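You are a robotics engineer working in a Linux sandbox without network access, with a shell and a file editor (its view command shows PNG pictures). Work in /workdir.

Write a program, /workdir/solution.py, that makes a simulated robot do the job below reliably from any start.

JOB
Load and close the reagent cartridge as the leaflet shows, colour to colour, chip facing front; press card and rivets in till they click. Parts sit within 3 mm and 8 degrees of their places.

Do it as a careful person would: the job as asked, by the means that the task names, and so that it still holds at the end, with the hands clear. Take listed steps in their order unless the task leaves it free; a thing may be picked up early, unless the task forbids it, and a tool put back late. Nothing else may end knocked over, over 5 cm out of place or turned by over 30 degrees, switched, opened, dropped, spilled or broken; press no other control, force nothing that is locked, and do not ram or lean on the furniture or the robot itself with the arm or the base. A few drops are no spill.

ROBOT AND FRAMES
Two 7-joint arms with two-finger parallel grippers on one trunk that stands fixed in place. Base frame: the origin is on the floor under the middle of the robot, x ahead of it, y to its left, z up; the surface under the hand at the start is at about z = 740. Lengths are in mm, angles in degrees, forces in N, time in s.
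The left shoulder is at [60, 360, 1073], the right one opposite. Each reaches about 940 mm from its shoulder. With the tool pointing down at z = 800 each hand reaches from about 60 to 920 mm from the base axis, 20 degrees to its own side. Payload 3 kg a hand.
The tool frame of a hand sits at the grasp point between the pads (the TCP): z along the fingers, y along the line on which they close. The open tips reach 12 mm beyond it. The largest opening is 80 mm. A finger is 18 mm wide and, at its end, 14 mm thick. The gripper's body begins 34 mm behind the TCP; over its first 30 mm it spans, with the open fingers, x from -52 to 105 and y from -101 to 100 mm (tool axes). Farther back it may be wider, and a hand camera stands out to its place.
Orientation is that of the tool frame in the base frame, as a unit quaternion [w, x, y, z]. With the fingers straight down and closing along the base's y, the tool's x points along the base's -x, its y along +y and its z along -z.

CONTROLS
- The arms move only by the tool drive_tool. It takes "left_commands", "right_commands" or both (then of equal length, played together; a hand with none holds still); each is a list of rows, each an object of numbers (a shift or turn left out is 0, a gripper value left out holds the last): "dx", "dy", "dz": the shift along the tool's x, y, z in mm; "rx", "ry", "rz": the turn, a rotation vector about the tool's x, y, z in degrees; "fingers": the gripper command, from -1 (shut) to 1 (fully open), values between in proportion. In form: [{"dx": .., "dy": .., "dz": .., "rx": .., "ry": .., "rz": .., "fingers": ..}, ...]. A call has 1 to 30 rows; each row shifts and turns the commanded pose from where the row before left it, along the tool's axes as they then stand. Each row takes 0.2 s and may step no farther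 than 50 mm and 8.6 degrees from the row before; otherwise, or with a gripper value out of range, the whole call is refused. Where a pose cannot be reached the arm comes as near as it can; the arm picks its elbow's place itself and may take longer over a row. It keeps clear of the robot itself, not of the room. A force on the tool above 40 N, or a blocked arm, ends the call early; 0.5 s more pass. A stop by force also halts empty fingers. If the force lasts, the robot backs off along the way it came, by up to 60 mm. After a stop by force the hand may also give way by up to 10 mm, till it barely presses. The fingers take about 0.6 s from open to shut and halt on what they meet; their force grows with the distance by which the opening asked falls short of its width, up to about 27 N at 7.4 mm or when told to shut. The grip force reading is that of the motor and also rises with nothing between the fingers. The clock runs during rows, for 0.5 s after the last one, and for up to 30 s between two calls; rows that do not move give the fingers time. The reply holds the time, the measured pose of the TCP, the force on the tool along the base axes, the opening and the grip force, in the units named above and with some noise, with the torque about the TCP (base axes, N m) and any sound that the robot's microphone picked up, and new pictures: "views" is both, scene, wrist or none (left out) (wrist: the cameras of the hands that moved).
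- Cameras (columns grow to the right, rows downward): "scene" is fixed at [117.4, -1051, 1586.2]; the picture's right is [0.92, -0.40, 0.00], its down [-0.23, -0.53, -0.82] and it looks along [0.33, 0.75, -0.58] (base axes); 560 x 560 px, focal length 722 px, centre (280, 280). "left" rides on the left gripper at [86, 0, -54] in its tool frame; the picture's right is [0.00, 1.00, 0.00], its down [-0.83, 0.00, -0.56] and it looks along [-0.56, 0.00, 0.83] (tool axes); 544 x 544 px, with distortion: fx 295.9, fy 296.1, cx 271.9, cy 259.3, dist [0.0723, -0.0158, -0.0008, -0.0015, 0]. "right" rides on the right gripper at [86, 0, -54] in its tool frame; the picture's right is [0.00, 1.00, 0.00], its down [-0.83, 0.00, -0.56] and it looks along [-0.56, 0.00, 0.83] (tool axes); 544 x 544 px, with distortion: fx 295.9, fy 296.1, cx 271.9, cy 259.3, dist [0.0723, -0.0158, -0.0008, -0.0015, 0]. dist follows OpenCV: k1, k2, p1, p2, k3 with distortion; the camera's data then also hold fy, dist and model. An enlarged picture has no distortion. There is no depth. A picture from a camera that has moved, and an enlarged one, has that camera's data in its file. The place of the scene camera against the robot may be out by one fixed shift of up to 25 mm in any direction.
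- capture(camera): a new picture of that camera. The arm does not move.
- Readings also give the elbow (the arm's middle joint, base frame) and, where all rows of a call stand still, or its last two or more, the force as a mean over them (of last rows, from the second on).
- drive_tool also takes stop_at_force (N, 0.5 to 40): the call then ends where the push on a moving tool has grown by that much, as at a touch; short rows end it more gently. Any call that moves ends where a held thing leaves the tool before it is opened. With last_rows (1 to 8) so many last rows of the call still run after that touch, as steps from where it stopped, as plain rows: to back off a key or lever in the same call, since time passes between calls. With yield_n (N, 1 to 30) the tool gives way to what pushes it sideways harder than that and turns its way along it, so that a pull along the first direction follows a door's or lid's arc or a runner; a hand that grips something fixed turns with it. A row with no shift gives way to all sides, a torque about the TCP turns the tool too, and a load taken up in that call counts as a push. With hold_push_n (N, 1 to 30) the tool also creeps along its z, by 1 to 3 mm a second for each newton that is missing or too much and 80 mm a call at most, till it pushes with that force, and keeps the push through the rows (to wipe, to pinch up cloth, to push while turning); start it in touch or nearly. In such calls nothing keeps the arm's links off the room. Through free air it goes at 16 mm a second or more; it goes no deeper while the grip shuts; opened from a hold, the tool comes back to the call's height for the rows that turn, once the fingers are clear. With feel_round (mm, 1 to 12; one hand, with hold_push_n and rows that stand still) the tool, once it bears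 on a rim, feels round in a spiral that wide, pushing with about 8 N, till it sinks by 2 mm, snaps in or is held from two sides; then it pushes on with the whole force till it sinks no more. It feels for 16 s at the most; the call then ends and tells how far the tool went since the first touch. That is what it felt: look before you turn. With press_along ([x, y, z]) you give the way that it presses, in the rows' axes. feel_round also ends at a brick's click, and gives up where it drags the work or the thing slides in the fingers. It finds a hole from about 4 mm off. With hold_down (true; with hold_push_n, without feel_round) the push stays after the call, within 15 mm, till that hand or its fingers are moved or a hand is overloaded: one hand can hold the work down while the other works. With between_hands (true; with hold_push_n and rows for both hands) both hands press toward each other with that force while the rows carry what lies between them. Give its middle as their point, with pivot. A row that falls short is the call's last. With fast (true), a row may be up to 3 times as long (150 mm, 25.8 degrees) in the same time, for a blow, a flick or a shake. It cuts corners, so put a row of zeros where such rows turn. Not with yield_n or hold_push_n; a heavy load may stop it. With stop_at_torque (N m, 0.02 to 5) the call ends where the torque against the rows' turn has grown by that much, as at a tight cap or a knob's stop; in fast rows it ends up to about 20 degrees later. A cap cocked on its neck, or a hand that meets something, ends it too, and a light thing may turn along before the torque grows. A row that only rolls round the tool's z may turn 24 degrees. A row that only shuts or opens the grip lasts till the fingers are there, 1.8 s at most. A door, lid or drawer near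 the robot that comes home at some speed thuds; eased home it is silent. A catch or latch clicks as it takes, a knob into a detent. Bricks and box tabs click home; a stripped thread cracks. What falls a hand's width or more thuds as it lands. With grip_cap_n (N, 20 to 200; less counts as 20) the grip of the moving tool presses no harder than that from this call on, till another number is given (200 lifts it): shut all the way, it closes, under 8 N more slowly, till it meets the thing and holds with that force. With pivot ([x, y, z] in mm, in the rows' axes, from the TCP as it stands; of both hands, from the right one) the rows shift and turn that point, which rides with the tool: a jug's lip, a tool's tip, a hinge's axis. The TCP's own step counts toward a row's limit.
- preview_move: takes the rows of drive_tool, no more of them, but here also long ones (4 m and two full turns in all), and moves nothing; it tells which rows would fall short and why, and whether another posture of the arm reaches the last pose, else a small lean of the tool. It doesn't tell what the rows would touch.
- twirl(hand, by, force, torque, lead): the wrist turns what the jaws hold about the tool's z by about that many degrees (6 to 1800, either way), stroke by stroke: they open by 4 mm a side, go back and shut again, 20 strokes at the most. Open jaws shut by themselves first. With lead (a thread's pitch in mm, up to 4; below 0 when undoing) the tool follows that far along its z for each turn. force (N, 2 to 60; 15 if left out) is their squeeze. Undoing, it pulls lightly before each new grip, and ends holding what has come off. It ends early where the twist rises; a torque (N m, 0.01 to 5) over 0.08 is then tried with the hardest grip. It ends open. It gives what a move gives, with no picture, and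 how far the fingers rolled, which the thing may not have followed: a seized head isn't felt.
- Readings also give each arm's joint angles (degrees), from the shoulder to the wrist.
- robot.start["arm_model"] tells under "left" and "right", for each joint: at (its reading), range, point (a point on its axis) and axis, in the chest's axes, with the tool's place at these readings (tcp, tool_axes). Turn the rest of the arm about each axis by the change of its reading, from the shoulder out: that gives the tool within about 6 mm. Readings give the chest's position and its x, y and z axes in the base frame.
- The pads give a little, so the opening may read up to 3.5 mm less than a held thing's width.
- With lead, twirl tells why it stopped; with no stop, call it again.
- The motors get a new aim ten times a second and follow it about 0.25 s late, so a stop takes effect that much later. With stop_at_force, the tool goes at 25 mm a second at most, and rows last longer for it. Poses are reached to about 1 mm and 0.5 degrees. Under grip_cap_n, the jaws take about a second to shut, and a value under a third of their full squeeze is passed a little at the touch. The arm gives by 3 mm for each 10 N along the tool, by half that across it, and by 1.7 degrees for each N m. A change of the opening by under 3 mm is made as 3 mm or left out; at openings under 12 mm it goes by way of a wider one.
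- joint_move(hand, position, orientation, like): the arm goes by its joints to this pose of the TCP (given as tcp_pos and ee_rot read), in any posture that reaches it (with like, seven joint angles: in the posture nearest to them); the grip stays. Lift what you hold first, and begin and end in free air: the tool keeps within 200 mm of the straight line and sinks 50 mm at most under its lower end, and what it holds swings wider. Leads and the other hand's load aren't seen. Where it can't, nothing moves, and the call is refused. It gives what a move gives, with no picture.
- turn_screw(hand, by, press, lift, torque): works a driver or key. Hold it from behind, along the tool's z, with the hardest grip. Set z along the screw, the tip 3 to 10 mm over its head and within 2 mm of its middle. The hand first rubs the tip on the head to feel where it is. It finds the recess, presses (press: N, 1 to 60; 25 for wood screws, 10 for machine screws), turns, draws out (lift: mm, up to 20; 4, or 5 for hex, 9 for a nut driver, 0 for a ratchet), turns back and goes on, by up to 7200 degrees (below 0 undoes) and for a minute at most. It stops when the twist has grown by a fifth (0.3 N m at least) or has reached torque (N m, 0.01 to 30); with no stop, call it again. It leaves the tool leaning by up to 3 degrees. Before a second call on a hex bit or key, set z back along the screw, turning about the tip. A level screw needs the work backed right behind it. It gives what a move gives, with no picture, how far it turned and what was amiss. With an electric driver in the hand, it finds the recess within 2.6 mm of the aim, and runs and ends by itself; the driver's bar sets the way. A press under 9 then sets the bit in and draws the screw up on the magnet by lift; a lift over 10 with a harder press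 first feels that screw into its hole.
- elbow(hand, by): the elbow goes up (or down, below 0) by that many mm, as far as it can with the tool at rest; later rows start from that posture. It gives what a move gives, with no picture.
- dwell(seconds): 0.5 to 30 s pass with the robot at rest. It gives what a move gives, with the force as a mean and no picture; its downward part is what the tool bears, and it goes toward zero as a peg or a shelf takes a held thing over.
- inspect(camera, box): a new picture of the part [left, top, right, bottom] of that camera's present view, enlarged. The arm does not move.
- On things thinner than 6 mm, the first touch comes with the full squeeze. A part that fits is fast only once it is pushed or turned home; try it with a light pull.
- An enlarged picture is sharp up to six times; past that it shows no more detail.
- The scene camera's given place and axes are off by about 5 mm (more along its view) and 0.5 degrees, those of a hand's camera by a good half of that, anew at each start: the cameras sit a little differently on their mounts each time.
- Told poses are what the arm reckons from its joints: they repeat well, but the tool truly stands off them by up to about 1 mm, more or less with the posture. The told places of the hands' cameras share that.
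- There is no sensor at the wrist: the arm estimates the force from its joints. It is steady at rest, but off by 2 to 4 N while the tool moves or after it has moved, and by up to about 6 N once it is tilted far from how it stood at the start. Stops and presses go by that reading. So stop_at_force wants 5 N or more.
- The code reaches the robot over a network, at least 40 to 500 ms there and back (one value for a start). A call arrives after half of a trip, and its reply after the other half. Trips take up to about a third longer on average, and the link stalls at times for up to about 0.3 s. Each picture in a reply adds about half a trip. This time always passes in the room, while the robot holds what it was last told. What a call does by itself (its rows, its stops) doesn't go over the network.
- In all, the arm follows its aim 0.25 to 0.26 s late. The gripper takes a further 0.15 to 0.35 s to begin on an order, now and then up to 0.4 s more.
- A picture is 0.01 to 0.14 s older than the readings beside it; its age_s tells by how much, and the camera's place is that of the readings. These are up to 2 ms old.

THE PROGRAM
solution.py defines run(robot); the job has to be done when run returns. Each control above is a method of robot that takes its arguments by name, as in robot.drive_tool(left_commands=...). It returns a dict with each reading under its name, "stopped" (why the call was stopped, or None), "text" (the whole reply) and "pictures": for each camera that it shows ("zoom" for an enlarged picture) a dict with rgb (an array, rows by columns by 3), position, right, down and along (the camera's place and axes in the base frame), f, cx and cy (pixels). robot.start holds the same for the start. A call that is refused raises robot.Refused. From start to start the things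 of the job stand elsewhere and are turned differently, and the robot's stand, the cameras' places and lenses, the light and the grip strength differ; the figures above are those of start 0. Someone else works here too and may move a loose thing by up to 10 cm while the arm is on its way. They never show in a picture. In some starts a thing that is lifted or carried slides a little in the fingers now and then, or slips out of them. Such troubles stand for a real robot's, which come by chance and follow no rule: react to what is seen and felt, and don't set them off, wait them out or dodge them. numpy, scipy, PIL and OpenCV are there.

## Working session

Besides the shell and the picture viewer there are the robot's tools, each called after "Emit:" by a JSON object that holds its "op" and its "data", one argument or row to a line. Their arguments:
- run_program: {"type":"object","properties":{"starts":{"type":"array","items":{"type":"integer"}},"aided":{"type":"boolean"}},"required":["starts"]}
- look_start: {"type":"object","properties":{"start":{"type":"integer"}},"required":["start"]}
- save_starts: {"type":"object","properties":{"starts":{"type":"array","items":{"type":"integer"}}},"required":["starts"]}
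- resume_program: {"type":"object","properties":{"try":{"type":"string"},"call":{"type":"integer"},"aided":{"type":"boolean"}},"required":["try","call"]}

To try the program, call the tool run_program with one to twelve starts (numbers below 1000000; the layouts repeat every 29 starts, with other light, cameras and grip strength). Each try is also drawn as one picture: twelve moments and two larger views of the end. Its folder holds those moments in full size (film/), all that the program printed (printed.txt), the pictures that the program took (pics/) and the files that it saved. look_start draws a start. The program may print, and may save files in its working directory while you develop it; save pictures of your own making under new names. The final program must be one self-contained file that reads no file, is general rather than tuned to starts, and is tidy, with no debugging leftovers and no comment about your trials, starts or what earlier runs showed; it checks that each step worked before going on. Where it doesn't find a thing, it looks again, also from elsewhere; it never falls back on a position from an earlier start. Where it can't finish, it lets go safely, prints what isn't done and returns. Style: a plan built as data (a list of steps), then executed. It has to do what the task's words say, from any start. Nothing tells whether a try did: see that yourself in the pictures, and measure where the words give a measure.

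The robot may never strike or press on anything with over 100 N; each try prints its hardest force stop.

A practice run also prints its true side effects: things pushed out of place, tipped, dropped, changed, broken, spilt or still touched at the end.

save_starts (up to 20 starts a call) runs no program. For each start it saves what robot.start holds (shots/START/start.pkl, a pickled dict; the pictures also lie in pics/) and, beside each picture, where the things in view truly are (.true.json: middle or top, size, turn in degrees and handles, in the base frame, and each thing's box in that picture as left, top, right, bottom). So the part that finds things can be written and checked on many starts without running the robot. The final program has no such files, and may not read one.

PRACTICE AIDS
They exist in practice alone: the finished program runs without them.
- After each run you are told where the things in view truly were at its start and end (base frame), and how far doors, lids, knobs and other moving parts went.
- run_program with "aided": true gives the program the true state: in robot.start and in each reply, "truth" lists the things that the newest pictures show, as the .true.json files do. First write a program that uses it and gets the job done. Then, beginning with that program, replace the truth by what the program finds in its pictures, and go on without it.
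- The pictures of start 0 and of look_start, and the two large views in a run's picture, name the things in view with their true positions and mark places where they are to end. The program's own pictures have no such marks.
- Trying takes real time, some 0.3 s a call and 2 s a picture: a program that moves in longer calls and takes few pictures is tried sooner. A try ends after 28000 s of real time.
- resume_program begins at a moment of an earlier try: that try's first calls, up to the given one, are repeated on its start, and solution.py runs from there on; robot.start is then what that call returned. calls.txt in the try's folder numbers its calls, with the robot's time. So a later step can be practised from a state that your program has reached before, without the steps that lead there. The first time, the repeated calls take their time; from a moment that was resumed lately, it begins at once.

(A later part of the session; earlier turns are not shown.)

```bash
cd /workdir && wc -l src/*.py && cat src/a_base.py src/b_shapes.py src/c_models.py src/c_parts.py
```

```text
   80 src/a_base.py
  182 src/b_shapes.py
   88 src/c_models.py
  118 src/c_parts.py
  203 src/d_arm.py
  170 src/e_vision.py
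  151 src/f_bench.py
  142 src/g_setup.py
  206 src/h_search.py
   91 src/i_watch.py
  185 src/j_plan.py
  204 src/k_handle.py
   95 src/m_run.py
 1915 total
"""Load and close the reagent cartridge.

Lengths are in mm, angles in degrees unless a name says otherwise, poses are 4 x 4 matrices.
"""
import itertools
from contextlib import contextmanager, suppress
from dataclasses import dataclass, field
from functools import cache, cached_property

import cv2
import numpy as np
from numpy.linalg import inv, norm
from scipy.optimize import linear_sum_assignment
from scipy.spatial.transform import Rotation


class Trouble(Exception):
    """A step did not work out; the text says what was seen or felt."""


# ---------------------------------------------------------------- poses

UP = np.array([0.0, 0.0, 1.0])


def pose(position=(0, 0, 0), axes=np.eye(3)):
    matrix = np.eye(4)
    matrix[:3, :3], matrix[:3, 3] = axes, position
    return matrix


def shift(x=0.0, y=0.0, z=0.0):
    return pose((x, y, z))


def turn(axis, degrees):
    return pose(axes=Rotation.from_euler(axis, degrees, degrees=True).as_matrix())


def raised(matrix, height):
    return shift(z=height) @ matrix


def moved(matrix, points):
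    return np.asarray(points) @ matrix[:3, :3].T + matrix[:3, 3]


def unit(vectors):
    return vectors / np.maximum(norm(vectors, axis=-1, keepdims=True), 1e-9)


def rotation_vector(axes):
    return Rotation.from_matrix(axes).as_rotvec(degrees=True)


def angle(a, b):
    return np.degrees(np.arccos(np.clip(unit(a) @ unit(b), -1, 1)))


def heading(vector):
    return np.degrees(np.arctan2(vector[1], vector[0]))


def gap(a, b):
    """Distance and angle between two poses."""
    return norm(a[:3, 3] - b[:3, 3]), norm(rotation_vector(a[:3, :3].T @ b[:3, :3]))


def between(a, b, share):
    part = Rotation.from_rotvec(share * rotation_vector(a[:3, :3].T @ b[:3, :3]), degrees=True)
    return pose(a[:3, 3] + share * (b[:3, 3] - a[:3, 3]), a[:3, :3] @ part.as_matrix())


def nudged(matrix, change, pivot):
    """The pose after a small shift (change[:3]) and turn (change[3:], radians) about the pivot."""
    axes = Rotation.from_rotvec(change[3:]).as_matrix()
    return pose(pivot + change[:3] - axes @ pivot, axes) @ matrix


FINGERS_DOWN = turn("y", 180)


# ---------------------------------------------------------------- shapes

def circle(count):
    turns = np.linspace(0, 2 * np.pi, count, endpoint=False)
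    return np.c_[np.cos(turns), np.sin(turns), np.zeros(count)]


FACINGS = np.r_[circle(16), [UP, -UP]]


class Solid:
    """A convex body, given by its corners."""

    def __init__(self, corners, paint=None, axes=np.eye(3)):
        self.corners, self.paint, self.axes = corners, paint, axes
        self.low, self.high = corners.min(0), corners.max(0)
        self.centre = (self.low + self.high) / 2
        self.radius = norm(self.high - self.centre)

    def at(self, matrix):
        return Solid(moved(matrix, self.corners), self.paint, matrix[:3, :3] @ self.axes)

    def bounds(self, normals):
        return normals, (self.corners @ normals.T).max(0)

    @cached_property
    def faces(self):
        return self.bounds(FACINGS @ self.axes.T)

    @cached_property
    def roof(self):
        """The faces that bound the body and all the space under it."""
        normals = np.r_[FACINGS @ self.axes.T, [UP]]
        normals = np.r_[normals[normals[:, 2] > 0.01], normals * [1, 1, 0]]
        normals = unit(normals[norm(normals, axis=1) > 0.1])
        return self.bounds(np.unique(normals.round(3), axis=0))

    def clearance(self, points):
        """How far points stay from the body when they come straight from above."""
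        normals, offsets = self.roof
        return (points @ normals.T - offsets).max(-1)

    def hides(self, points, eye, shrink=0.3):
        """Whether the body lies between each point and the eye."""
        normals, offsets = self.faces
        outside = points @ normals.T - offsets + shrink
        rate = (eye - points) @ normals.T
        cut = -outside / np.where(abs(rate) < 1e-9, 1e-9, rate)
        enter = np.where(rate <= -1e-9, cut, 0).max(1)
        return enter < np.where(rate > -1e-9, cut, 1).min(1)

    def silhouette(self, eye, spacing):
        """Points of the outline seen from the eye, and the outward normals there."""
        rays = self.corners - eye
        ahead = unit(self.centre - eye)
        side = unit(np.cross(ahead, [0.8, 0.6, 0.01]))
        flat = rays @ np.c_[side, np.cross(ahead, side)] / np.maximum(rays @ ahead, 1)[:, None]
        ring = rays[cv2.convexHull(flat.astype("f4"), returnPoints=False)[:, 0]]
        onward = np.roll(ring, -1, axis=0)
        lengths = np.linalg.norm(np.cross(onward - ring, unit(ring)), axis=1) + 1e-6
        ends = np.cumsum(lengths)
        places = np.arange(spacing / 2, ends[-1], spacing)
        edge = np.searchsorted(ends, places)
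        share = ((ends[edge] - places) / lengths[edge])[:, None]
        points = eye + share * ring[edge] + (1 - share) * onward[edge]
        return points, unit(np.cross(onward, ring))[edge]

    def skin(self, spacing):
        """Points spread over the surface."""
        local = self.corners @ self.axes
        lines = [np.linspace(a, b, int(np.ceil((b - a) / spacing)) + 1) for a, b in zip(local.min(0), local.max(0))]
        points = np.array(list(itertools.product(*lines))) @ self.axes.T
        normals, offsets = self.faces
        for _ in range(2):
            excess = points @ normals.T - offsets
            points = points - np.maximum(excess.max(1), 0)[:, None] * normals[excess.argmax(1)]
        return points[(points @ normals.T - offsets).max(1) > -0.3 * spacing]


def block(x, y, z, paint=None, rounding=0.0):
    signs = np.array(list(itertools.product((-1, 1), repeat=3)))
    core = np.array(list(itertools.product(x, y, z)), float) - rounding * signs
    bulges = unit(np.array(list(itertools.product((0, 1, 2), repeat=3)))[1:]) if rounding else np.zeros((1, 3))
    return Solid((core[:, None] + rounding * signs[:, None] * bulges).reshape(-1, 3), paint)


def skin(solids, spacing):
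    """Points about that far apart on the outside of the solids."""
    points = np.concatenate([solid.skin(spacing) for solid in solids])
    for solid in solids:
        normals, offsets = solid.faces
        points = points[(points @ normals.T - offsets).max(1) > -0.3 * spacing]
    return points[np.unique(np.floor(points / (0.6 * spacing)), axis=0, return_index=True)[1]]


def turned(profile, paint=None, x=0.0, y=0.0):
    """A body of revolution about an upright axis; the profile lists (radius, height)."""
    return Solid(np.concatenate([radius * circle(32) + [x, y, z] for radius, z in profile]), paint)


@dataclass
class Mark:
    """A line on a face. It shows where its face looks at the eye and its wall does not."""
    points: np.ndarray
    tangents: np.ndarray
    face: np.ndarray
    walls: np.ndarray = None


def ring(x, y, z, radius, hole=False):
    spokes = circle(int(np.clip(4 * radius, 16, 40)))
    return Mark(radius * spokes + [x, y, z], np.cross(UP, spokes), UP, -spokes if hole else None)


def stroke(start, end, face, count=8):
    points = np.linspace(start, end, 2 * count + 1)[1::2]
    return Mark(points, np.tile(unit(points[-1] - points[0]), (count, 1)), np.array(face, float))


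def hidden(points, eye, solids):
    """Whether any of the solids lies between each point and the eye."""
    covered = np.zeros(len(points), bool)
    if len(points) and solids:
        middle = points.mean(0)
        sight = unit(eye - middle)
        offsets = np.array([solid.centre for solid in solids]) - middle
        aside = norm(offsets - np.maximum(offsets @ sight, 0)[:, None] * sight, axis=1)
        spread = norm(points - middle, axis=1).max()
        for solid, distance in zip(solids, aside):
            if distance < solid.radius + spread:
                covered |= solid.hides(points, eye)
    return covered


@dataclass(eq=False)
class Shape:
    """Solids and marks that move together. Solids without paint only hide things and stand in the way."""
    solids: list
    marks: list = field(default_factory=list)
    spacing: float = 2.0

    def at(self, matrix):
        return [solid.at(matrix) for solid in self.solids]

    @cached_property
    def corners(self):
        return np.concatenate([solid.corners for solid in self.solids])

    @cached_property
    def centre(self):
        return (self.corners.min(0) + self.corners.max(0)) / 2

    @cached_property
    def radius(self):
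        return norm(self.corners - self.centre, axis=1).max()

    @cached_property
    def skin(self):
        return skin(self.solids, max(3, self.radius / 10))

    def outline(self, matrix, eye, spacing=None):
        """The edges seen from the eye: points, their normals across the line of sight, and the solid of each."""
        eye = moved(inv(matrix), eye)
        pieces = []
        for index, solid in enumerate(self.solids):
            if solid.paint:
                points, normals = solid.silhouette(eye, spacing or self.spacing)
                seen = ~hidden(points, eye, self.solids[:index] + self.solids[index + 1:])
                pieces.append(np.c_[points, normals, np.full(len(points), index)][seen])
        lines = [np.zeros((0, 7))]
        for mark in self.marks:
            sight = unit(eye - mark.points)
            seen = sight @ mark.face > 0.25
            if mark.walls is not None:
                seen &= (sight * mark.walls).sum(1) < 0
            lines.append(np.c_[mark.points, unit(np.cross(mark.tangents, sight)), np.full(len(sight), -1)][seen])
        lines = np.concatenate(lines)
        lines = lines[~hidden(lines[:, :3] + 0.5 * unit(eye - lines[:, :3]), eye, self.solids)]
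        edges = np.concatenate(pieces + [lines[::int(np.ceil((spacing or self.spacing) / self.spacing))]])
        return moved(matrix, edges[:, :3]), edges[:, 3:6] @ matrix[:3, :3].T, edges[:, 6].astype(int)


# ---------------------------------------------------------------- what there is
# Bench axes: from the middle of the cartridge's underside to the right, to the back and up.

TABLE_HEIGHT = 740.0
MAT_THICKNESS = 8.0
WELL_TOP = 35.2
POST_TOP = 64.3
WELLS = {colour: (12 + 28 * column, row)
         for row, colours in ((27, "red orange yellow green"), (-27, "blue purple pink brown"))
         for column, colour in enumerate(colours.split())}
BAYS = {"teal": (-94, 14), "black": (-60, 14), "cream": (-26, 14)}
SOCKET = (-88, -36)
SLOT = (-42, -38)
POSTS = {"front left": (-121, -40), "back left": (-121, 40), "front right": (121, -28), "back right": (121, 28)}
VIAL_HOLES = [(182 + 42 * column, row) for row in (-96, -54) for column in range(4)]
RIVET_HOLES = [(-185 - 40 * column, -170) for column in range(4)]
TUBE_STAND = (-180, -95)
CARD_STAND = (-265, -95)
RING_COLOURS = {"red": (215, 75, 70), "orange": (230, 140, 80), "yellow": (225, 200, 80), "green": (80, 190, 110),
                "blue": (80, 135, 215), "purple": (155, 110, 210), "pink": (230, 140, 180), "brown": (160, 110, 70)}

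BORES = Shape([], [ring(*post, POST_TOP, 3.25) for post in POSTS.values()])
CARTRIDGE = Shape(
    [block((-130, 130), (-50, 50), (0, 4)),
     block((-4, 112), (-47, 47), (0, 35)),
     block((-111, -9), (-22, 45), (0, 35)),
     block((-60, -24), (-43, -33), (0, 32.5)),
     turned([(9, 0), (9, 35)], None, *SOCKET),
     *[turned([(7.5, 0), (7.5, 60)], None, *post) for post in POSTS.values()],
     *[turned([(5.2, 60), (5.2, POST_TOP)], None, *post) for post in POSTS.values()]],
    [*[ring(*well, WELL_TOP, 13) for well in WELLS.values()],
     *BORES.marks, ring(*SOCKET, 35, 5.8, hole=True)])

TABLE = block((-900, 900), (-275, 450), (-40, -MAT_THICKNESS))
MAT = block((-340, 340), (-224, 80), (-MAT_THICKNESS, 0))
PARTITION = block((-900, 900), (420, 450), (0, 450))
FIXTURES = Shape(
    [block((160, 330), (-118, -32), (0, 20)),
     block((-326, -164), (-191, -149), (0, 16.2)),
     block((-194, -166), (-109, -81), (0, 16)),
     block((-284, -246), (-101, -89), (0, 10)),
     *[block((u - 16, u + 16), (v - 16, v + 16), (0, 8)) for u in (-121, 121) for v in (-41, 41)],
     block((-620, -400), (130, 330), (-8, 40))],
    [*[ring(*hole, 20, 8.3, hole=True) for hole in VIAL_HOLES],
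     *[ring(*hole, 16.2, 3.25, hole=True) for hole in RIVET_HOLES]])

LEAFLET = Shape([block((-211.5, 211.5), (0, 3), (0, 303), "light").at(turn("x", -30))], spacing=8)

VIAL = Shape([turned([(6, 0), (8, 3), (8, 42)], "light"), turned([(9, 42), (9, 54), (8, 55)], "vivid")],
             [ring(0, 0, 55, 4.5)])
TANK = Shape([block((-14, 14), (-28, 28), (0, 43), "light", 1.5), block((-14, 14), (-28, 28), (43, 55), "any", 1.5)],
             [ring(0, 0, 55, 8)], spacing=3)
TUBE = Shape([turned([(3.5, 0), (5.5, 3), (5.5, 34.5)], "any"), turned([(6.6, 34.5), (6.6, 44), (5.5, 45)], "light")],
             [ring(0, 0, 45, 3.3)], spacing=1.5)
CARD = Shape([block((-14.9, 14.9), (-2, 2), (0, 36), "vivid", 0.8)],
             [*[stroke((x, -2.3, 23), (x, -2.3, 31.5), (0, -1, 0), 4) for x in (-5, 5)],
              *[stroke((-5, -2.3, z), (5, -2.3, z), (0, -1, 0), 4) for z in (23, 31.5)],
              *[stroke((14.7 * side, -1.5, 35.8), (14.7 * side, 1.5, 35.8), (0.3 * side, 0, 0), 4) for side in (-1, 1)]])
RIVET = Shape([turned([(1.8, 0), (3, 3), (3, 13)], "dark"), turned([(8.4, 13), (8.4, 23), (7, 25)], "dark")],
              [ring(0, 0, 25, 7)], spacing=1.2)
COVER = Shape([block((-130, 130), (-50, 50), (0, 4), "light"), block((-7.5, 44.5), (-7, 7), (4, 24))],
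              [*[ring(*well, 4, 6.5, hole=True) for well in WELLS.values()],
               *[ring(*bay, 4, 11, hole=True) for bay in BAYS.values()],
               *[ring(*post, 4, 5.8, hole=True) for post in POSTS.values()],
               ring(*SOCKET, 4, 5, hole=True)], spacing=6)

# The hand, in tool axes. A finger is given from its pad's face outward.
FINGER = [block((-9, 9), (0, 14), (-6, 12)), block((-9, 9), (8, 18), (-12, -6)),
          block((-10, 10), (8, 22), (-18, -12)), block((-11, 11), (4, 25), (-34, -18))]
PALM = [block((-18, 18), (-101, 101), (-50, -34)), block((-26, 26), (-101, 101), (-110, -50)),
        block((-52, -26), (-16, 16), (-82, -45)), block((26, 87), (-13, 13), (-100, -70)),
        block((-12, 14), (-13, 13), (-30, 0)).at(shift(85, 0, -57) @ turn("y", -34)),
        turned([(46, -295), (46, -110)]), block((-30, 30), (-100, 100), (-165, -110))]
PAD = Shape([], [stroke((8.8, 9.3, -3), (8.8, 9.3, 8), (1, 0, 0), 12),
                 stroke((8.8, 2, -5.65), (8.8, 8, -5.65), (1, 0, 0)),
                 stroke((-6, 8.2, -5.65), (6, 8.2, -5.65), (0, 0, -1), 12),
                 stroke((-8.8, 2, -5.65), (-8.8, 7, -5.65), (0, 0, -1))])


def finger_poses(opening):
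    return [np.diag([1.0, side, 1, 1]) @ shift(y=opening / 2) for side in (1, -1)]


def fingers(tool, opening):
    """The parts of the hand that its own camera sees."""
    return [solid.at(tool @ matrix) for matrix in finger_poses(opening) for solid in FINGER] + [PALM[0].at(tool)]


# ---------------------------------------------------------------- the parts

@dataclass(eq=False)
class Grip:
    """How the hand sits on a part."""
    tool: np.ndarray     # in the part's axes
    width: float
    penalty: float = 0.0


def grip(width, height, lean=0, out=0.0, across=0.0, skew=0, spin=0, penalty=0.0):
    """The pads' middle at that height and so far off the part's axis, the hand leaning from the axis toward x."""
    middle = turn("z", spin) @ shift(out, across, height)
    return Grip(middle @ turn("y", lean) @ FINGERS_DOWN @ turn("z", skew) @ shift(z=-3), width, penalty)


def low_grip(width, height, lean, half, **more):
    """A grip from above on a lying part, half being half its thickness: the fingertips just clear the ground."""
    tilt = np.radians(lean)
    return grip(width, height, lean, max(1.5 + 9 * (abs(np.cos(tilt)) + abs(np.sin(tilt))) - half, 0), **more)


def round_grips(radius, length, top, side):
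    """Grips on the cap of a round part, standing or lying, and clumsier ones that free it from a tight place."""
    return [grip(2 * radius, top), grip(2 * radius, top + 3, penalty=0.8), grip(2 * radius, top + 2, 20, penalty=1.5),
            *[low_grip(2 * radius, side, lean, radius - 0.3) for lean in (60, 70)],
            *[low_grip(2 * radius, height, lean, radius - 0.5, skew=skew, penalty=1.5) for skew in (0, 180)
              for height, lean in ((side - 2, 90), (side + 4, 90), (0.6 * length, 90), (side, 70), (side + 2, 100),
                                   (side - 5, 110))],
            *[low_grip(length, length / 2, 90, radius - 0.5, across=across, skew=skew, penalty=2)
              for across in (-4, 0, 4) for skew in (90, -90)],
            grip(2 * radius, length - 14, 150, 3.5)]


def tipped(degrees):
    return turn("y", -degrees)


UPRIGHT, ON_SIDE, ON_EDGE, ON_HEAD = np.eye(4), tipped(90), turn("x", 90), tipped(180)
END_FOR_END = [UPRIGHT, ON_HEAD]


@dataclass(eq=False)
class Kind:
    """What parts of one sort share."""
    shape: Shape
    symmetry: int        # the least turn about its own axis, in degrees, that leaves it alike; 0 if it is round
    rests: list          # the attitudes in which it is searched for, the likelier first
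    lookalikes: list     # turns about its middle that leave its outline much the same
    grips: list
    stances: list        # the attitudes in which it may be set down on the way
    holders: list = ()   # the holes and stands, in bench axes, that hold it upright
    step: int = 2        # how finely pictures are searched for it
    catch: float = 0.0   # how far above its seat the catch begins, if it clicks in


COVERS = Kind(COVER, 360, [UPRIGHT], [UPRIGHT, turn("z", 180)],
              [grip(14, 15, out=4, skew=skew) for skew in (0, 180)], [], step=6)
TANKS = Kind(TANK, 180, [UPRIGHT, ON_SIDE, ON_EDGE], [turn("x", 90 * count) for count in range(4)],
             [grip(56, 45), grip(56, 47, 20, penalty=1.5), grip(56, 42, 60, 2), grip(56, 42, 70, 2), grip(56, 14, 150, 3),
              *[grip(28, 45, out=out, spin=90, penalty=2) for out in (-15, 0, 15)],
              *[grip(56, height, lean, 8, skew=skew, penalty=1.5) for skew in (0, 180)
                for height, lean in ((12, 90), (28, 90), (43, 90), (35, 70), (20, 110), (12, 120))],
              *[grip(55, 27.5, 90, 8, across, skew, penalty=2) for across in (-14, 0, 14) for skew in (90, -90)],
              grip(28, 42, 60, 14, spin=90, penalty=3)], [UPRIGHT, ON_SIDE, tipped(100)], step=3)
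VIALS = Kind(VIAL, 0, [UPRIGHT, tipped(88.5)], END_FOR_END, round_grips(9, 55, 46, 45), [UPRIGHT, tipped(88.5)],
             [shift(*hole, 2) for hole in VIAL_HOLES])
TUBES = Kind(TUBE, 0, [UPRIGHT, tipped(88.5)], END_FOR_END, round_grips(6.6, 45, 39, 38), [UPRIGHT, tipped(88.5)],
             [shift(*TUBE_STAND, 2)])
CARDS = Kind(CARD, 360, [UPRIGHT, ON_EDGE], [a @ b for a in END_FOR_END for b in (UPRIGHT, turn("z", 180))],
             [*[grip(4, 31, skew=skew) for skew in (0, 180)],
              *[low_grip(30, 30, lean, 2.5, spin=spin) for lean in (60, 70) for spin in (90, -90)]], [],
             [shift(*CARD_STAND)], catch=4.5)
RIVETS = Kind(RIVET, 0, [ON_SIDE, ON_HEAD, tipped(102)], [UPRIGHT],
              [*round_grips(8.4, 25, 23.5, 22),
               *[low_grip(6, 2.5, 90, 8, skew=skew, penalty=2.5) for skew in (0, 180)]],
              [ON_SIDE, tipped(105)], [shift(*hole, 3.2) for hole in RIVET_HOLES], catch=4)
KINDS = [COVERS, TANKS, VIALS, TUBES, CARDS, RIVETS]

CAP_COLOURS = {"red": (204, 63, 50), "orange": (205, 117, 46), "yellow": (210, 184, 65), "green": (50, 140, 72),
               "blue": (44, 99, 165), "purple": (126, 86, 176), "pink": (227, 142, 167), "brown": (112, 75, 42),
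               "teal": (33, 135, 131), "black": (32, 36, 35), "cream": (215, 207, 180)}


@dataclass(eq=False)
class Part:
    """One part: where it belongs (bench axes), and where it is as far as that is known (base axes)."""
    name: str
    kind: Kind
    seat: np.ndarray
    colour: tuple = None
    pose: np.ndarray = None
    trace: np.ndarray = None     # where it was last known to be, once it is lost
    clicked: bool = False
    mishaps: list = field(default_factory=list)      # the arm and the grip of each move that went wrong

    @property
    def shape(self):
        return self.kind.shape

    @property
    def middle(self):
        return moved(self.pose, self.shape.centre)

    def lose(self):
        if self.pose is not None:
            self.trace, self.pose = self.middle, None


def make_parts():
    return [*[Part(f"{colour} tank", TANKS, shift(*bay, 4.7), CAP_COLOURS[colour]) for colour, bay in BAYS.items()],
            *[Part(f"{colour} vial", VIALS, shift(*well, 4.7), CAP_COLOURS[colour]) for colour, well in WELLS.items()],
            Part("chip card", CARDS, shift(*SLOT, 20)),
            Part("library tube", TUBES, shift(*SOCKET, 15)),
            Part("cover", COVERS, shift(z=61)),
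            *[Part(f"{corner} rivet", RIVETS, shift(*post, 52.5)) for corner, post in POSTS.items()]]
```

```bash
cd /workdir && cat src/d_arm.py src/f_bench.py
```

```text
# ---------------------------------------------------------------- arms

ROW_KEYS = ("dx", "dy", "dz", "rx", "ry", "rz", "fingers")
GRIP_FORCE = 20.0        # N; the parts are of thin plastic


def tool_heading(tool):
    """The hand's turn about the upright, 0 with the camera toward the robot."""
    return np.degrees(np.arctan2(-tool[..., 0, 1], tool[..., 1, 1]))


def line(start, end, step):
    """Poses from the start to the end, each within one row of the one before."""
    distance, turned_by = gap(start, end)
    count = int(max(distance / step, turned_by / 8.4)) + 1
    return [between(start, end, (index + 1) / count) for index in range(count)]


class Arm:
    """One arm with its gripper and camera."""

    def __init__(self, robot, name):
        self.robot, self.name = robot, name
        start, model = robot.start, robot.start["arm_model"][name]
        chest = pose(start["chest position"], np.transpose(start["chest axes"]))
        self.joint_points = moved(chest, model["point"])
        self.joint_axes = unit(np.array(model["axis"]) @ chest[:3, :3].T)
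        self.zero_joints, self.limits = np.array(model["at"]), np.array(model["range"]).T
        self.zero_tool = chest @ pose(model["tcp"], Rotation.from_matrix(np.transpose(model["tool_axes"])).as_matrix())
        self.shoulder = self.joint_points[0]
        self.heard_click = False         # since it was last cleared
        self.read(start)
        self.aim, self.opening = self.pose, 80.0
        self.mount = inv(pose(self.pose[:3, 3], self.zero_tool[:3, :3])) @ camera_pose(start["pictures"][name])
        self.lens = start["pictures"][name]
        self.correction = np.eye(4)      # of the camera's told pose, in its own axes
        self.frame = None                # the cartridge's pose as this arm reckons it
        self.parked = False

    def read(self, reply):
        w, x, y, z = reply[f"{self.name}_ee_rot"]
        self.pose = pose(reply[f"{self.name}_tcp_pos"], Rotation.from_quat([x, y, z, w]).as_matrix())
        self.width = reply[f"{self.name}_grip_width"]
        self.joints = np.array(reply[f"{self.name}_joint angles"])
        self.stopped = reply.get("stopped")
        self.heard_click |= "snap" in str(reply.get("heard"))

    def is_at(self, target):
        distance, turned_by = gap(self.pose, target)
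        return distance < 4 and turned_by < 2

    def kinematics(self, joints):
        """For rows of joint angles: the tool's poses, and a point and the direction of each joint's axis."""
        axes, origin = np.tile(np.eye(3), (len(joints), 1, 1)), 0
        points, directions = [], []
        for point, axis, turns in zip(self.joint_points, self.joint_axes, np.radians(joints - self.zero_joints).T):
            points.append(origin + axes @ point)
            directions.append(axes @ axis)
            cross, turns = np.cross(np.eye(3), axis), turns[:, None, None]
            axes = axes @ (np.eye(3) + np.sin(turns) * cross + (1 - np.cos(turns)) * (cross @ cross))
            origin = points[-1] - axes @ point
        links = np.tile(np.eye(4), (len(joints), 1, 1))
        links[:, :3, :3], links[:, :3, 3] = axes, origin
        return links @ self.zero_tool, np.stack(points, 1), np.stack(directions, 1)

    def bearing(self, tools):
        """The direction of the tool as seen from the shoulder."""
        return heading((tools[..., :3, 3] - self.shoulder).T)

    def roll(self, tools):
        """The last joint's angle if the tool pointed down."""
        middle = self.limits[:, 6].mean()
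        roll = np.sign(self.joint_axes[6, 2]) * (tool_heading(tools) - self.bearing(tools))
        return (roll - middle + 180) % 360 - 180 + middle

    def upright(self, position, roll):
        """The pose with the fingers straight down and the last joint at that angle, or near its limit."""
        roll = np.clip(roll, *(self.limits[:, 6] + [8, -8]))
        turned_by = self.bearing(pose(position)) + np.sign(self.joint_axes[6, 2]) * roll
        return pose(position) @ turn("z", turned_by) @ FINGERS_DOWN

    def route(self, target, height, detour):
        """Poses that lead to above the target at that height or more, the fingers down for any long way or turn."""
        start, end = (raised(matrix, max(height - matrix[2, 3], 0)) for matrix in (self.aim, target))
        first, last = self.roll(start), self.roll(end)
        first += 360 * np.round((self.joints[6] - first) / 360)
        distance, turned_by = gap(start, end)
        if distance < 150 and turned_by < 40 and abs(last - first) < 60 and not np.any(detour):
            return [start, end]
        shares = np.linspace(0, 1, 2 + int(abs(last - first) / 60))
        places = start[:3, 3] + np.outer(shares, end[:3, 3] - start[:3, 3]) + detour
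        return [start, *map(self.upright, places, first + shares * (last - first)), end]

    def postures(self, tools):
        """For each pose: the joint angles, how awkward they are (inf: out of reach), and points of the forearm."""
        joints = np.tile([0.0, 25, 0, 110, 0, 45, 0], (len(tools), 1))
        joints[:, 0] = self.bearing(tools) * np.sign(self.joint_axes[0, 2])
        joints[:, 6] = self.roll(tools)
        low, high = self.limits
        for _ in range(22):
            reached, points, directions = self.kinematics(joints)
            shifts = (tools[:, :3, 3] - reached[:, :3, 3]) / 300
            turns = np.cross(reached[:, :3, :3], tools[:, :3, :3], axis=1).sum(2) / 2
            error = np.c_[shifts, turns]
            size = norm(error, axis=1)
            error *= np.minimum(1, 0.3 / (size + 1e-9))[:, None]
            columns = np.concatenate([np.cross(directions, reached[:, None, :3, 3] - points) / 300, directions], 2)
            ease = np.radians(np.maximum(low + 25 - joints, 0) - np.maximum(joints - high + 25, 0)) * 0.3
            ease[:, 2] -= 0.04 * np.radians(joints[:, 2])
            wanted = error - np.einsum("nji,nj->ni", columns, ease)
            gram = columns.transpose(0, 2, 1) @ columns + 2e-3 * np.eye(6)
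            joints = joints + np.degrees(ease + (columns @ np.linalg.solve(gram, wanted[..., None]))[..., 0])
            joints = np.clip(joints, low, high)
        room = np.minimum(joints - low, high - joints)
        room[:, 3] = np.minimum(room[:, 3] + 5, joints[:, 3] - 28)
        awkward = (np.maximum(1 - room / 35, 0) ** 2).sum(1) * 3 + (joints[:, 2] / 70) ** 2
        awkward[(size > 0.01) | (room.min(1) < 6)] = np.inf
        shares = np.linspace(0, 1, 6)[None, :, None]
        return joints, awkward, points[:, 4:5] * (1 - shares) + points[:, 3:4] * shares

    def call(self, rows, **options):
        """Play rows. The robot's own aim drifts from the one kept here, so that is drawn toward the reading."""
        for first in range(0, len(rows), 30):
            self.read(self.robot.drive_tool(**{f"{self.name}_commands": rows[first:first + 30]}, **options))
            if self.stopped:
                break
        distance, turned_by = gap(self.aim, self.pose)
        astray = self.stopped or distance > 1.5 or turned_by > 1
        self.aim = between(self.aim, self.pose, 1 if astray else 0.4)
        self.parked = False

    def drive(self, *targets, step=40.0, **options):
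        """Go along straight lines through the poses; None is a short pause."""
        rows = []
        for target in targets:
            for onward in [self.aim] if target is None else line(self.aim, target, step):
                change, self.aim = inv(self.aim) @ onward, onward
                numbers = [*change[:3, 3], *rotation_vector(change[:3, :3]), self.opening / 40 - 1]
                rows.append(dict(zip(ROW_KEYS, map(float, numbers))))
        self.call(rows, **options)

    def feel(self, target, force=8.0, step=4.0):
        """Go slowly to the pose, or till something is touched; tells how far short the tool stayed."""
        self.drive(target, step=step, stop_at_force=force)
        return gap(self.pose, target)[0]

    def press(self, force, rows=6, **options):
        """Push straight down, whichever way the tool leans."""
        along = (self.pose[:3, :3].T @ -UP).tolist()
        self.call([{}] * rows, hold_push_n=float(force), press_along=along, **options)
        self.aim = self.pose

    def rise(self, height):
        """Go straight up to that height. The first step is long: after a push the robot's aim lies deep."""
        for _ in range(3):
            if height - self.pose[2, 3] > 3:
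                self.drive(raised(self.aim, height - self.aim[2, 3]), step=49)

    def set_opening(self, opening):
        self.opening = float(np.clip(opening, 0, 80))
        self.call([{"fingers": self.opening / 40 - 1}], grip_cap_n=GRIP_FORCE)

    def jump(self, target, joints):
        """Go by the joints to the pose, in about that posture; tells whether the robot found a way."""
        x, y, z, w = Rotation.from_matrix(target[:3, :3]).as_quat().tolist()
        try:
            self.read(self.robot.joint_move(hand=self.name, position=target[:3, 3].tolist(),
                                            orientation=[w, x, y, z], like=joints.tolist()))
        except self.robot.Refused:
            return False
        self.aim, self.parked = self.pose, False
        return True

    def unwind(self, height):
        """Straight moves can wind the shoulder's joints up against each other; undo that, staying above that height.

        If it cannot be done on the spot, the upper arm is first stood nearly upright, where those joints turn freely.
        """
        joints = self.postures(self.aim[None])[0][0]
        if abs(joints - self.joints)[:3].max() < 50:
            return
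        sag = self.pose[2, 3] - self.kinematics(np.linspace(self.joints, joints, 9))[0][:, 2, 3].min()
        self.rise(height + np.clip(sag, 0, 50) + 10)
        if not self.jump(self.aim, self.postures(self.aim[None])[0][0]):
            for twist in np.linspace(np.clip(self.joints[0], -135, 135), 0, 4):
                joints = np.array([twist, np.copysign(10, self.joints[1]), -twist, 120, 0, 60, self.joints[6]])
                self.jump(self.kinematics(joints[None])[0][0], joints)

    def picture(self, target=None, radius=None):
        """A picture of the ball of that radius about the target, or of all that the camera sees."""
        size = self.lens["rgb"].shape[0]
        half, middle = size / 2, np.full(2, size / 2)
        if target is not None:
            point = moved(inv(self.pose @ self.mount @ self.correction), target)
            flat = point[:2] / point[2]
            half = np.clip(self.lens["f"] * radius * norm(point) / point[2] ** 2, size / 12, size / 2)
            middle = flat * (1 + self.lens["dist"][0] * (flat @ flat)) * self.lens["f"] + [self.lens["cx"], self.lens["cy"]]
        side = 2 * int(half)
        left, top = np.clip(middle - side / 2, 0, size - side).astype(int).tolist()
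        reply = self.robot.inspect(camera=self.name, box=[left, top, left + side, top + side])
        return Picture(reply["pictures"]["zoom"], self)


# ---------------------------------------------------------------- getting about

FINGER_SKIN, PALM_SKIN, WRIST_SKIN = skin(FINGER, 4), skin(PALM[:5], 10), skin(PALM[5:], 20)
CRUISE_HEIGHT = 100.0


def hand_skin(opening):
    """Points on the hand in tool axes, and the room that each of them needs."""
    pieces = [(moved(matrix, FINGER_SKIN), 0.7) for matrix in finger_poses(opening)] + [(PALM_SKIN, 4), (WRIST_SKIN, 14)]
    return (np.concatenate([points for points, _ in pieces]),
            np.concatenate([np.full(len(points), float(room)) for points, room in pieces]))


def crowding(points, needs, obstacles, comfort=5.0):
    """For each row of points, how tight it is among the obstacles: 0 with room to spare, inf with too little."""
    count, width = points.shape[:2]
    tightness, points = np.zeros(count), points.reshape(-1, 3)
    needs = np.broadcast_to(needs, (count, width)).ravel()
    reach = needs + comfort
    depth = points[:, 2] - reach
    places = np.arange(len(points))
    for solid in sorted(obstacles, key=lambda solid: -solid.high[2]):
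        places = places[(depth[places] < solid.high[2]) & np.isfinite(tightness)[places // width]]
        near = places
        for axis in (0, 1):
            values = points[near, axis]
            near = near[(values > solid.low[axis] - reach[near]) & (values < solid.high[axis] + reach[near])]
        if len(near):
            room = np.full(count, comfort)
            np.minimum.at(room, near // width, solid.clearance(points[near]) - needs[near])
            tightness += np.where(room < 0, np.inf, (1 - room / comfort) ** 2)
    return tightness


def carried(tools, points):
    """The points as they lie with each of the poses."""
    return points @ tools[:, :3, :3].transpose(0, 2, 1) + tools[:, None, :3, 3]


class Bench:
    """What is known of the work place, and how the hands get about in it."""

    def __init__(self, robot, parts):
        self.robot, self.parts = robot, parts
        self.arms = [Arm(robot, name) for name in ("left", "right")]
        self.hands = list(self.arms)      # the arms that are fit for work
        self.frame = self.leaflet = None
        self.move = None                 # the move that was begun last
        self.album = []                  # the pictures taken while setting up

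    def point(self, u, v, w=0.0):
        return moved(self.frame, (u, v, w))

    def local(self, points):
        return moved(inv(self.frame), points)

    def furniture(self):
        if self.frame is None:
            return []
        fixed = [solid.at(self.frame) for solid in (TABLE, MAT, PARTITION, *FIXTURES.solids, *CARTRIDGE.solids)]
        return fixed + (LEAFLET.at(self.leaflet) if self.leaflet is not None else [])

    def loose(self, *without):
        return [solid for part in self.parts if part.pose is not None and part not in without
                for solid in part.shape.at(self.frame @ part.seat if self.is_seated(part) else part.pose)]

    def obstacles(self, *without):
        return self.furniture() + self.loose(*without)

    def misfit(self, part):
        """How far the part is from its seat: sideways (mm), upward (mm) and in angle."""
        if part.pose is None:
            return np.full(3, np.inf)
        offset = inv(self.frame @ part.seat) @ part.pose
        away = moved(offset, part.shape.centre) - part.shape.centre
        span = part.kind.symmetry
        twist = (heading(offset[:, 0]) + span / 2) % span - span / 2 if span else 0
        above = (moved(offset, part.shape.corners) - part.shape.corners)[:, 2].max()
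        return np.array([norm(away[:2]), above, np.hypot(angle(offset[:3, 2], UP), twist)])

    def is_seated(self, part):
        return bool((abs(self.misfit(part)) < (4.5, 2.8, 6)).all())

    def floor(self, point, solids):
        """The height of what lies under the point, edges aside."""
        below = [solid.high[2] for solid in solids
                 if norm(solid.centre[:2] - point[:2]) < solid.radius and solid.clearance(point * [1, 1, 0]) < -2]
        return max(below, default=0.0)

    def effort(self, arm, tools, obstacles):
        """How awkward each pose is for the arm itself; inf where it cannot take it."""
        _, awkward, forearm = arm.postures(tools)
        return awkward + crowding(forearm, 72.0, obstacles, comfort=40.0)

    def park(self, arm):
        if not arm.parked:
            self.travel(arm, arm.upright([470, 780 * np.sign(arm.shoulder[1]), 1020], arm.roll(arm.aim)), alone=False)
            arm.parked = True

    def free_route(self, arm, target, load):
        """The lowest way to above the target on which the hand and its load stay clear of everything."""
        points, needs = hand_skin(arm.opening)
        points, needs = np.r_[points, load], np.r_[needs, np.zeros(len(load))] + 12
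        obstacles = self.obstacles()
        lowest = max(min(arm.aim[2, 3], target[2, 3]), TABLE_HEIGHT + CRUISE_HEIGHT)
        for lift, back in sorted(itertools.product((0, 20, 40, 65, 100, 140, 190, 260), (0, 70, 150)), key=sum):
            route = arm.route(target, lowest + lift, [-back, 0, 0])
            tools = np.array([route[0]] + [step for a, b in zip(route, route[1:]) for step in line(a, b, 20)])
            if np.isfinite(crowding(carried(tools, points), needs, obstacles)).all():
                if np.isfinite(crowding(arm.postures(tools)[2], 70.0, obstacles)).all():
                    return route
        raise Trouble(f"the {arm.name} hand finds no free way")

    def travel(self, arm, target, load=np.zeros((0, 3)), alone=True):
        """Bring the tool to the pose from above, with the load (points in tool axes) clear of everything."""
        if alone:
            self.park(self.arms[arm is self.arms[0]])
        for _ in range(2):
            arm.unwind(max(arm.aim[2, 3] - 10, TABLE_HEIGHT + CRUISE_HEIGHT + 40))
            first, *onward = self.free_route(arm, target, load)
            arm.drive(first, *[None] * int(first[2, 3] - arm.aim[2, 3] > 3), *onward, None, target, None)
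            if arm.stopped:
                raise Trouble(f"a move was {arm.stopped.split(';')[0]}")
            if arm.is_at(target):
                return
        raise Trouble(f"the {arm.name} hand cannot reach its place")

    def viewpoint(self, arm, target, distance, roll, slant):
        """The pose with the fingers down from which the camera sees the target at that slant from above."""
        ahead = arm.mount[:3, 3] + distance * turn("y", -slant)[:3, 2]
        tool = arm.upright(target, roll)
        return tool @ shift(*-ahead)

    def look(self, target, radius, roll=0.0, distance=250.0, slant=20.0, arm=None):
        """A picture of the target from above, the hand turned by about that much."""
        obstacles, choices = self.obstacles(), []
        for candidate in [arm] if arm else self.hands:
            offsets = np.array(list(itertools.product((0, 20, -20, 45, -45), (0, 50, 110))))
            tools = np.array([self.viewpoint(candidate, target, distance + farther, roll + aside, slant)
                              for aside, farther in offsets])
            points, needs = hand_skin(80)
            costs = (self.effort(candidate, tools, obstacles) + crowding(carried(tools, points), needs + 15, obstacles)
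                     + abs(offsets) @ [0.04, 0.01] + 0.7 * candidate.parked)
            choices.append((costs.min(), candidate, tools[costs.argmin()]))
        cost, arm, tool = min(choices, key=lambda choice: choice[0])
        if not np.isfinite(cost):
            raise Trouble("no hand can look there")
        self.travel(arm, tool)
        return arm.picture(target, radius)
```

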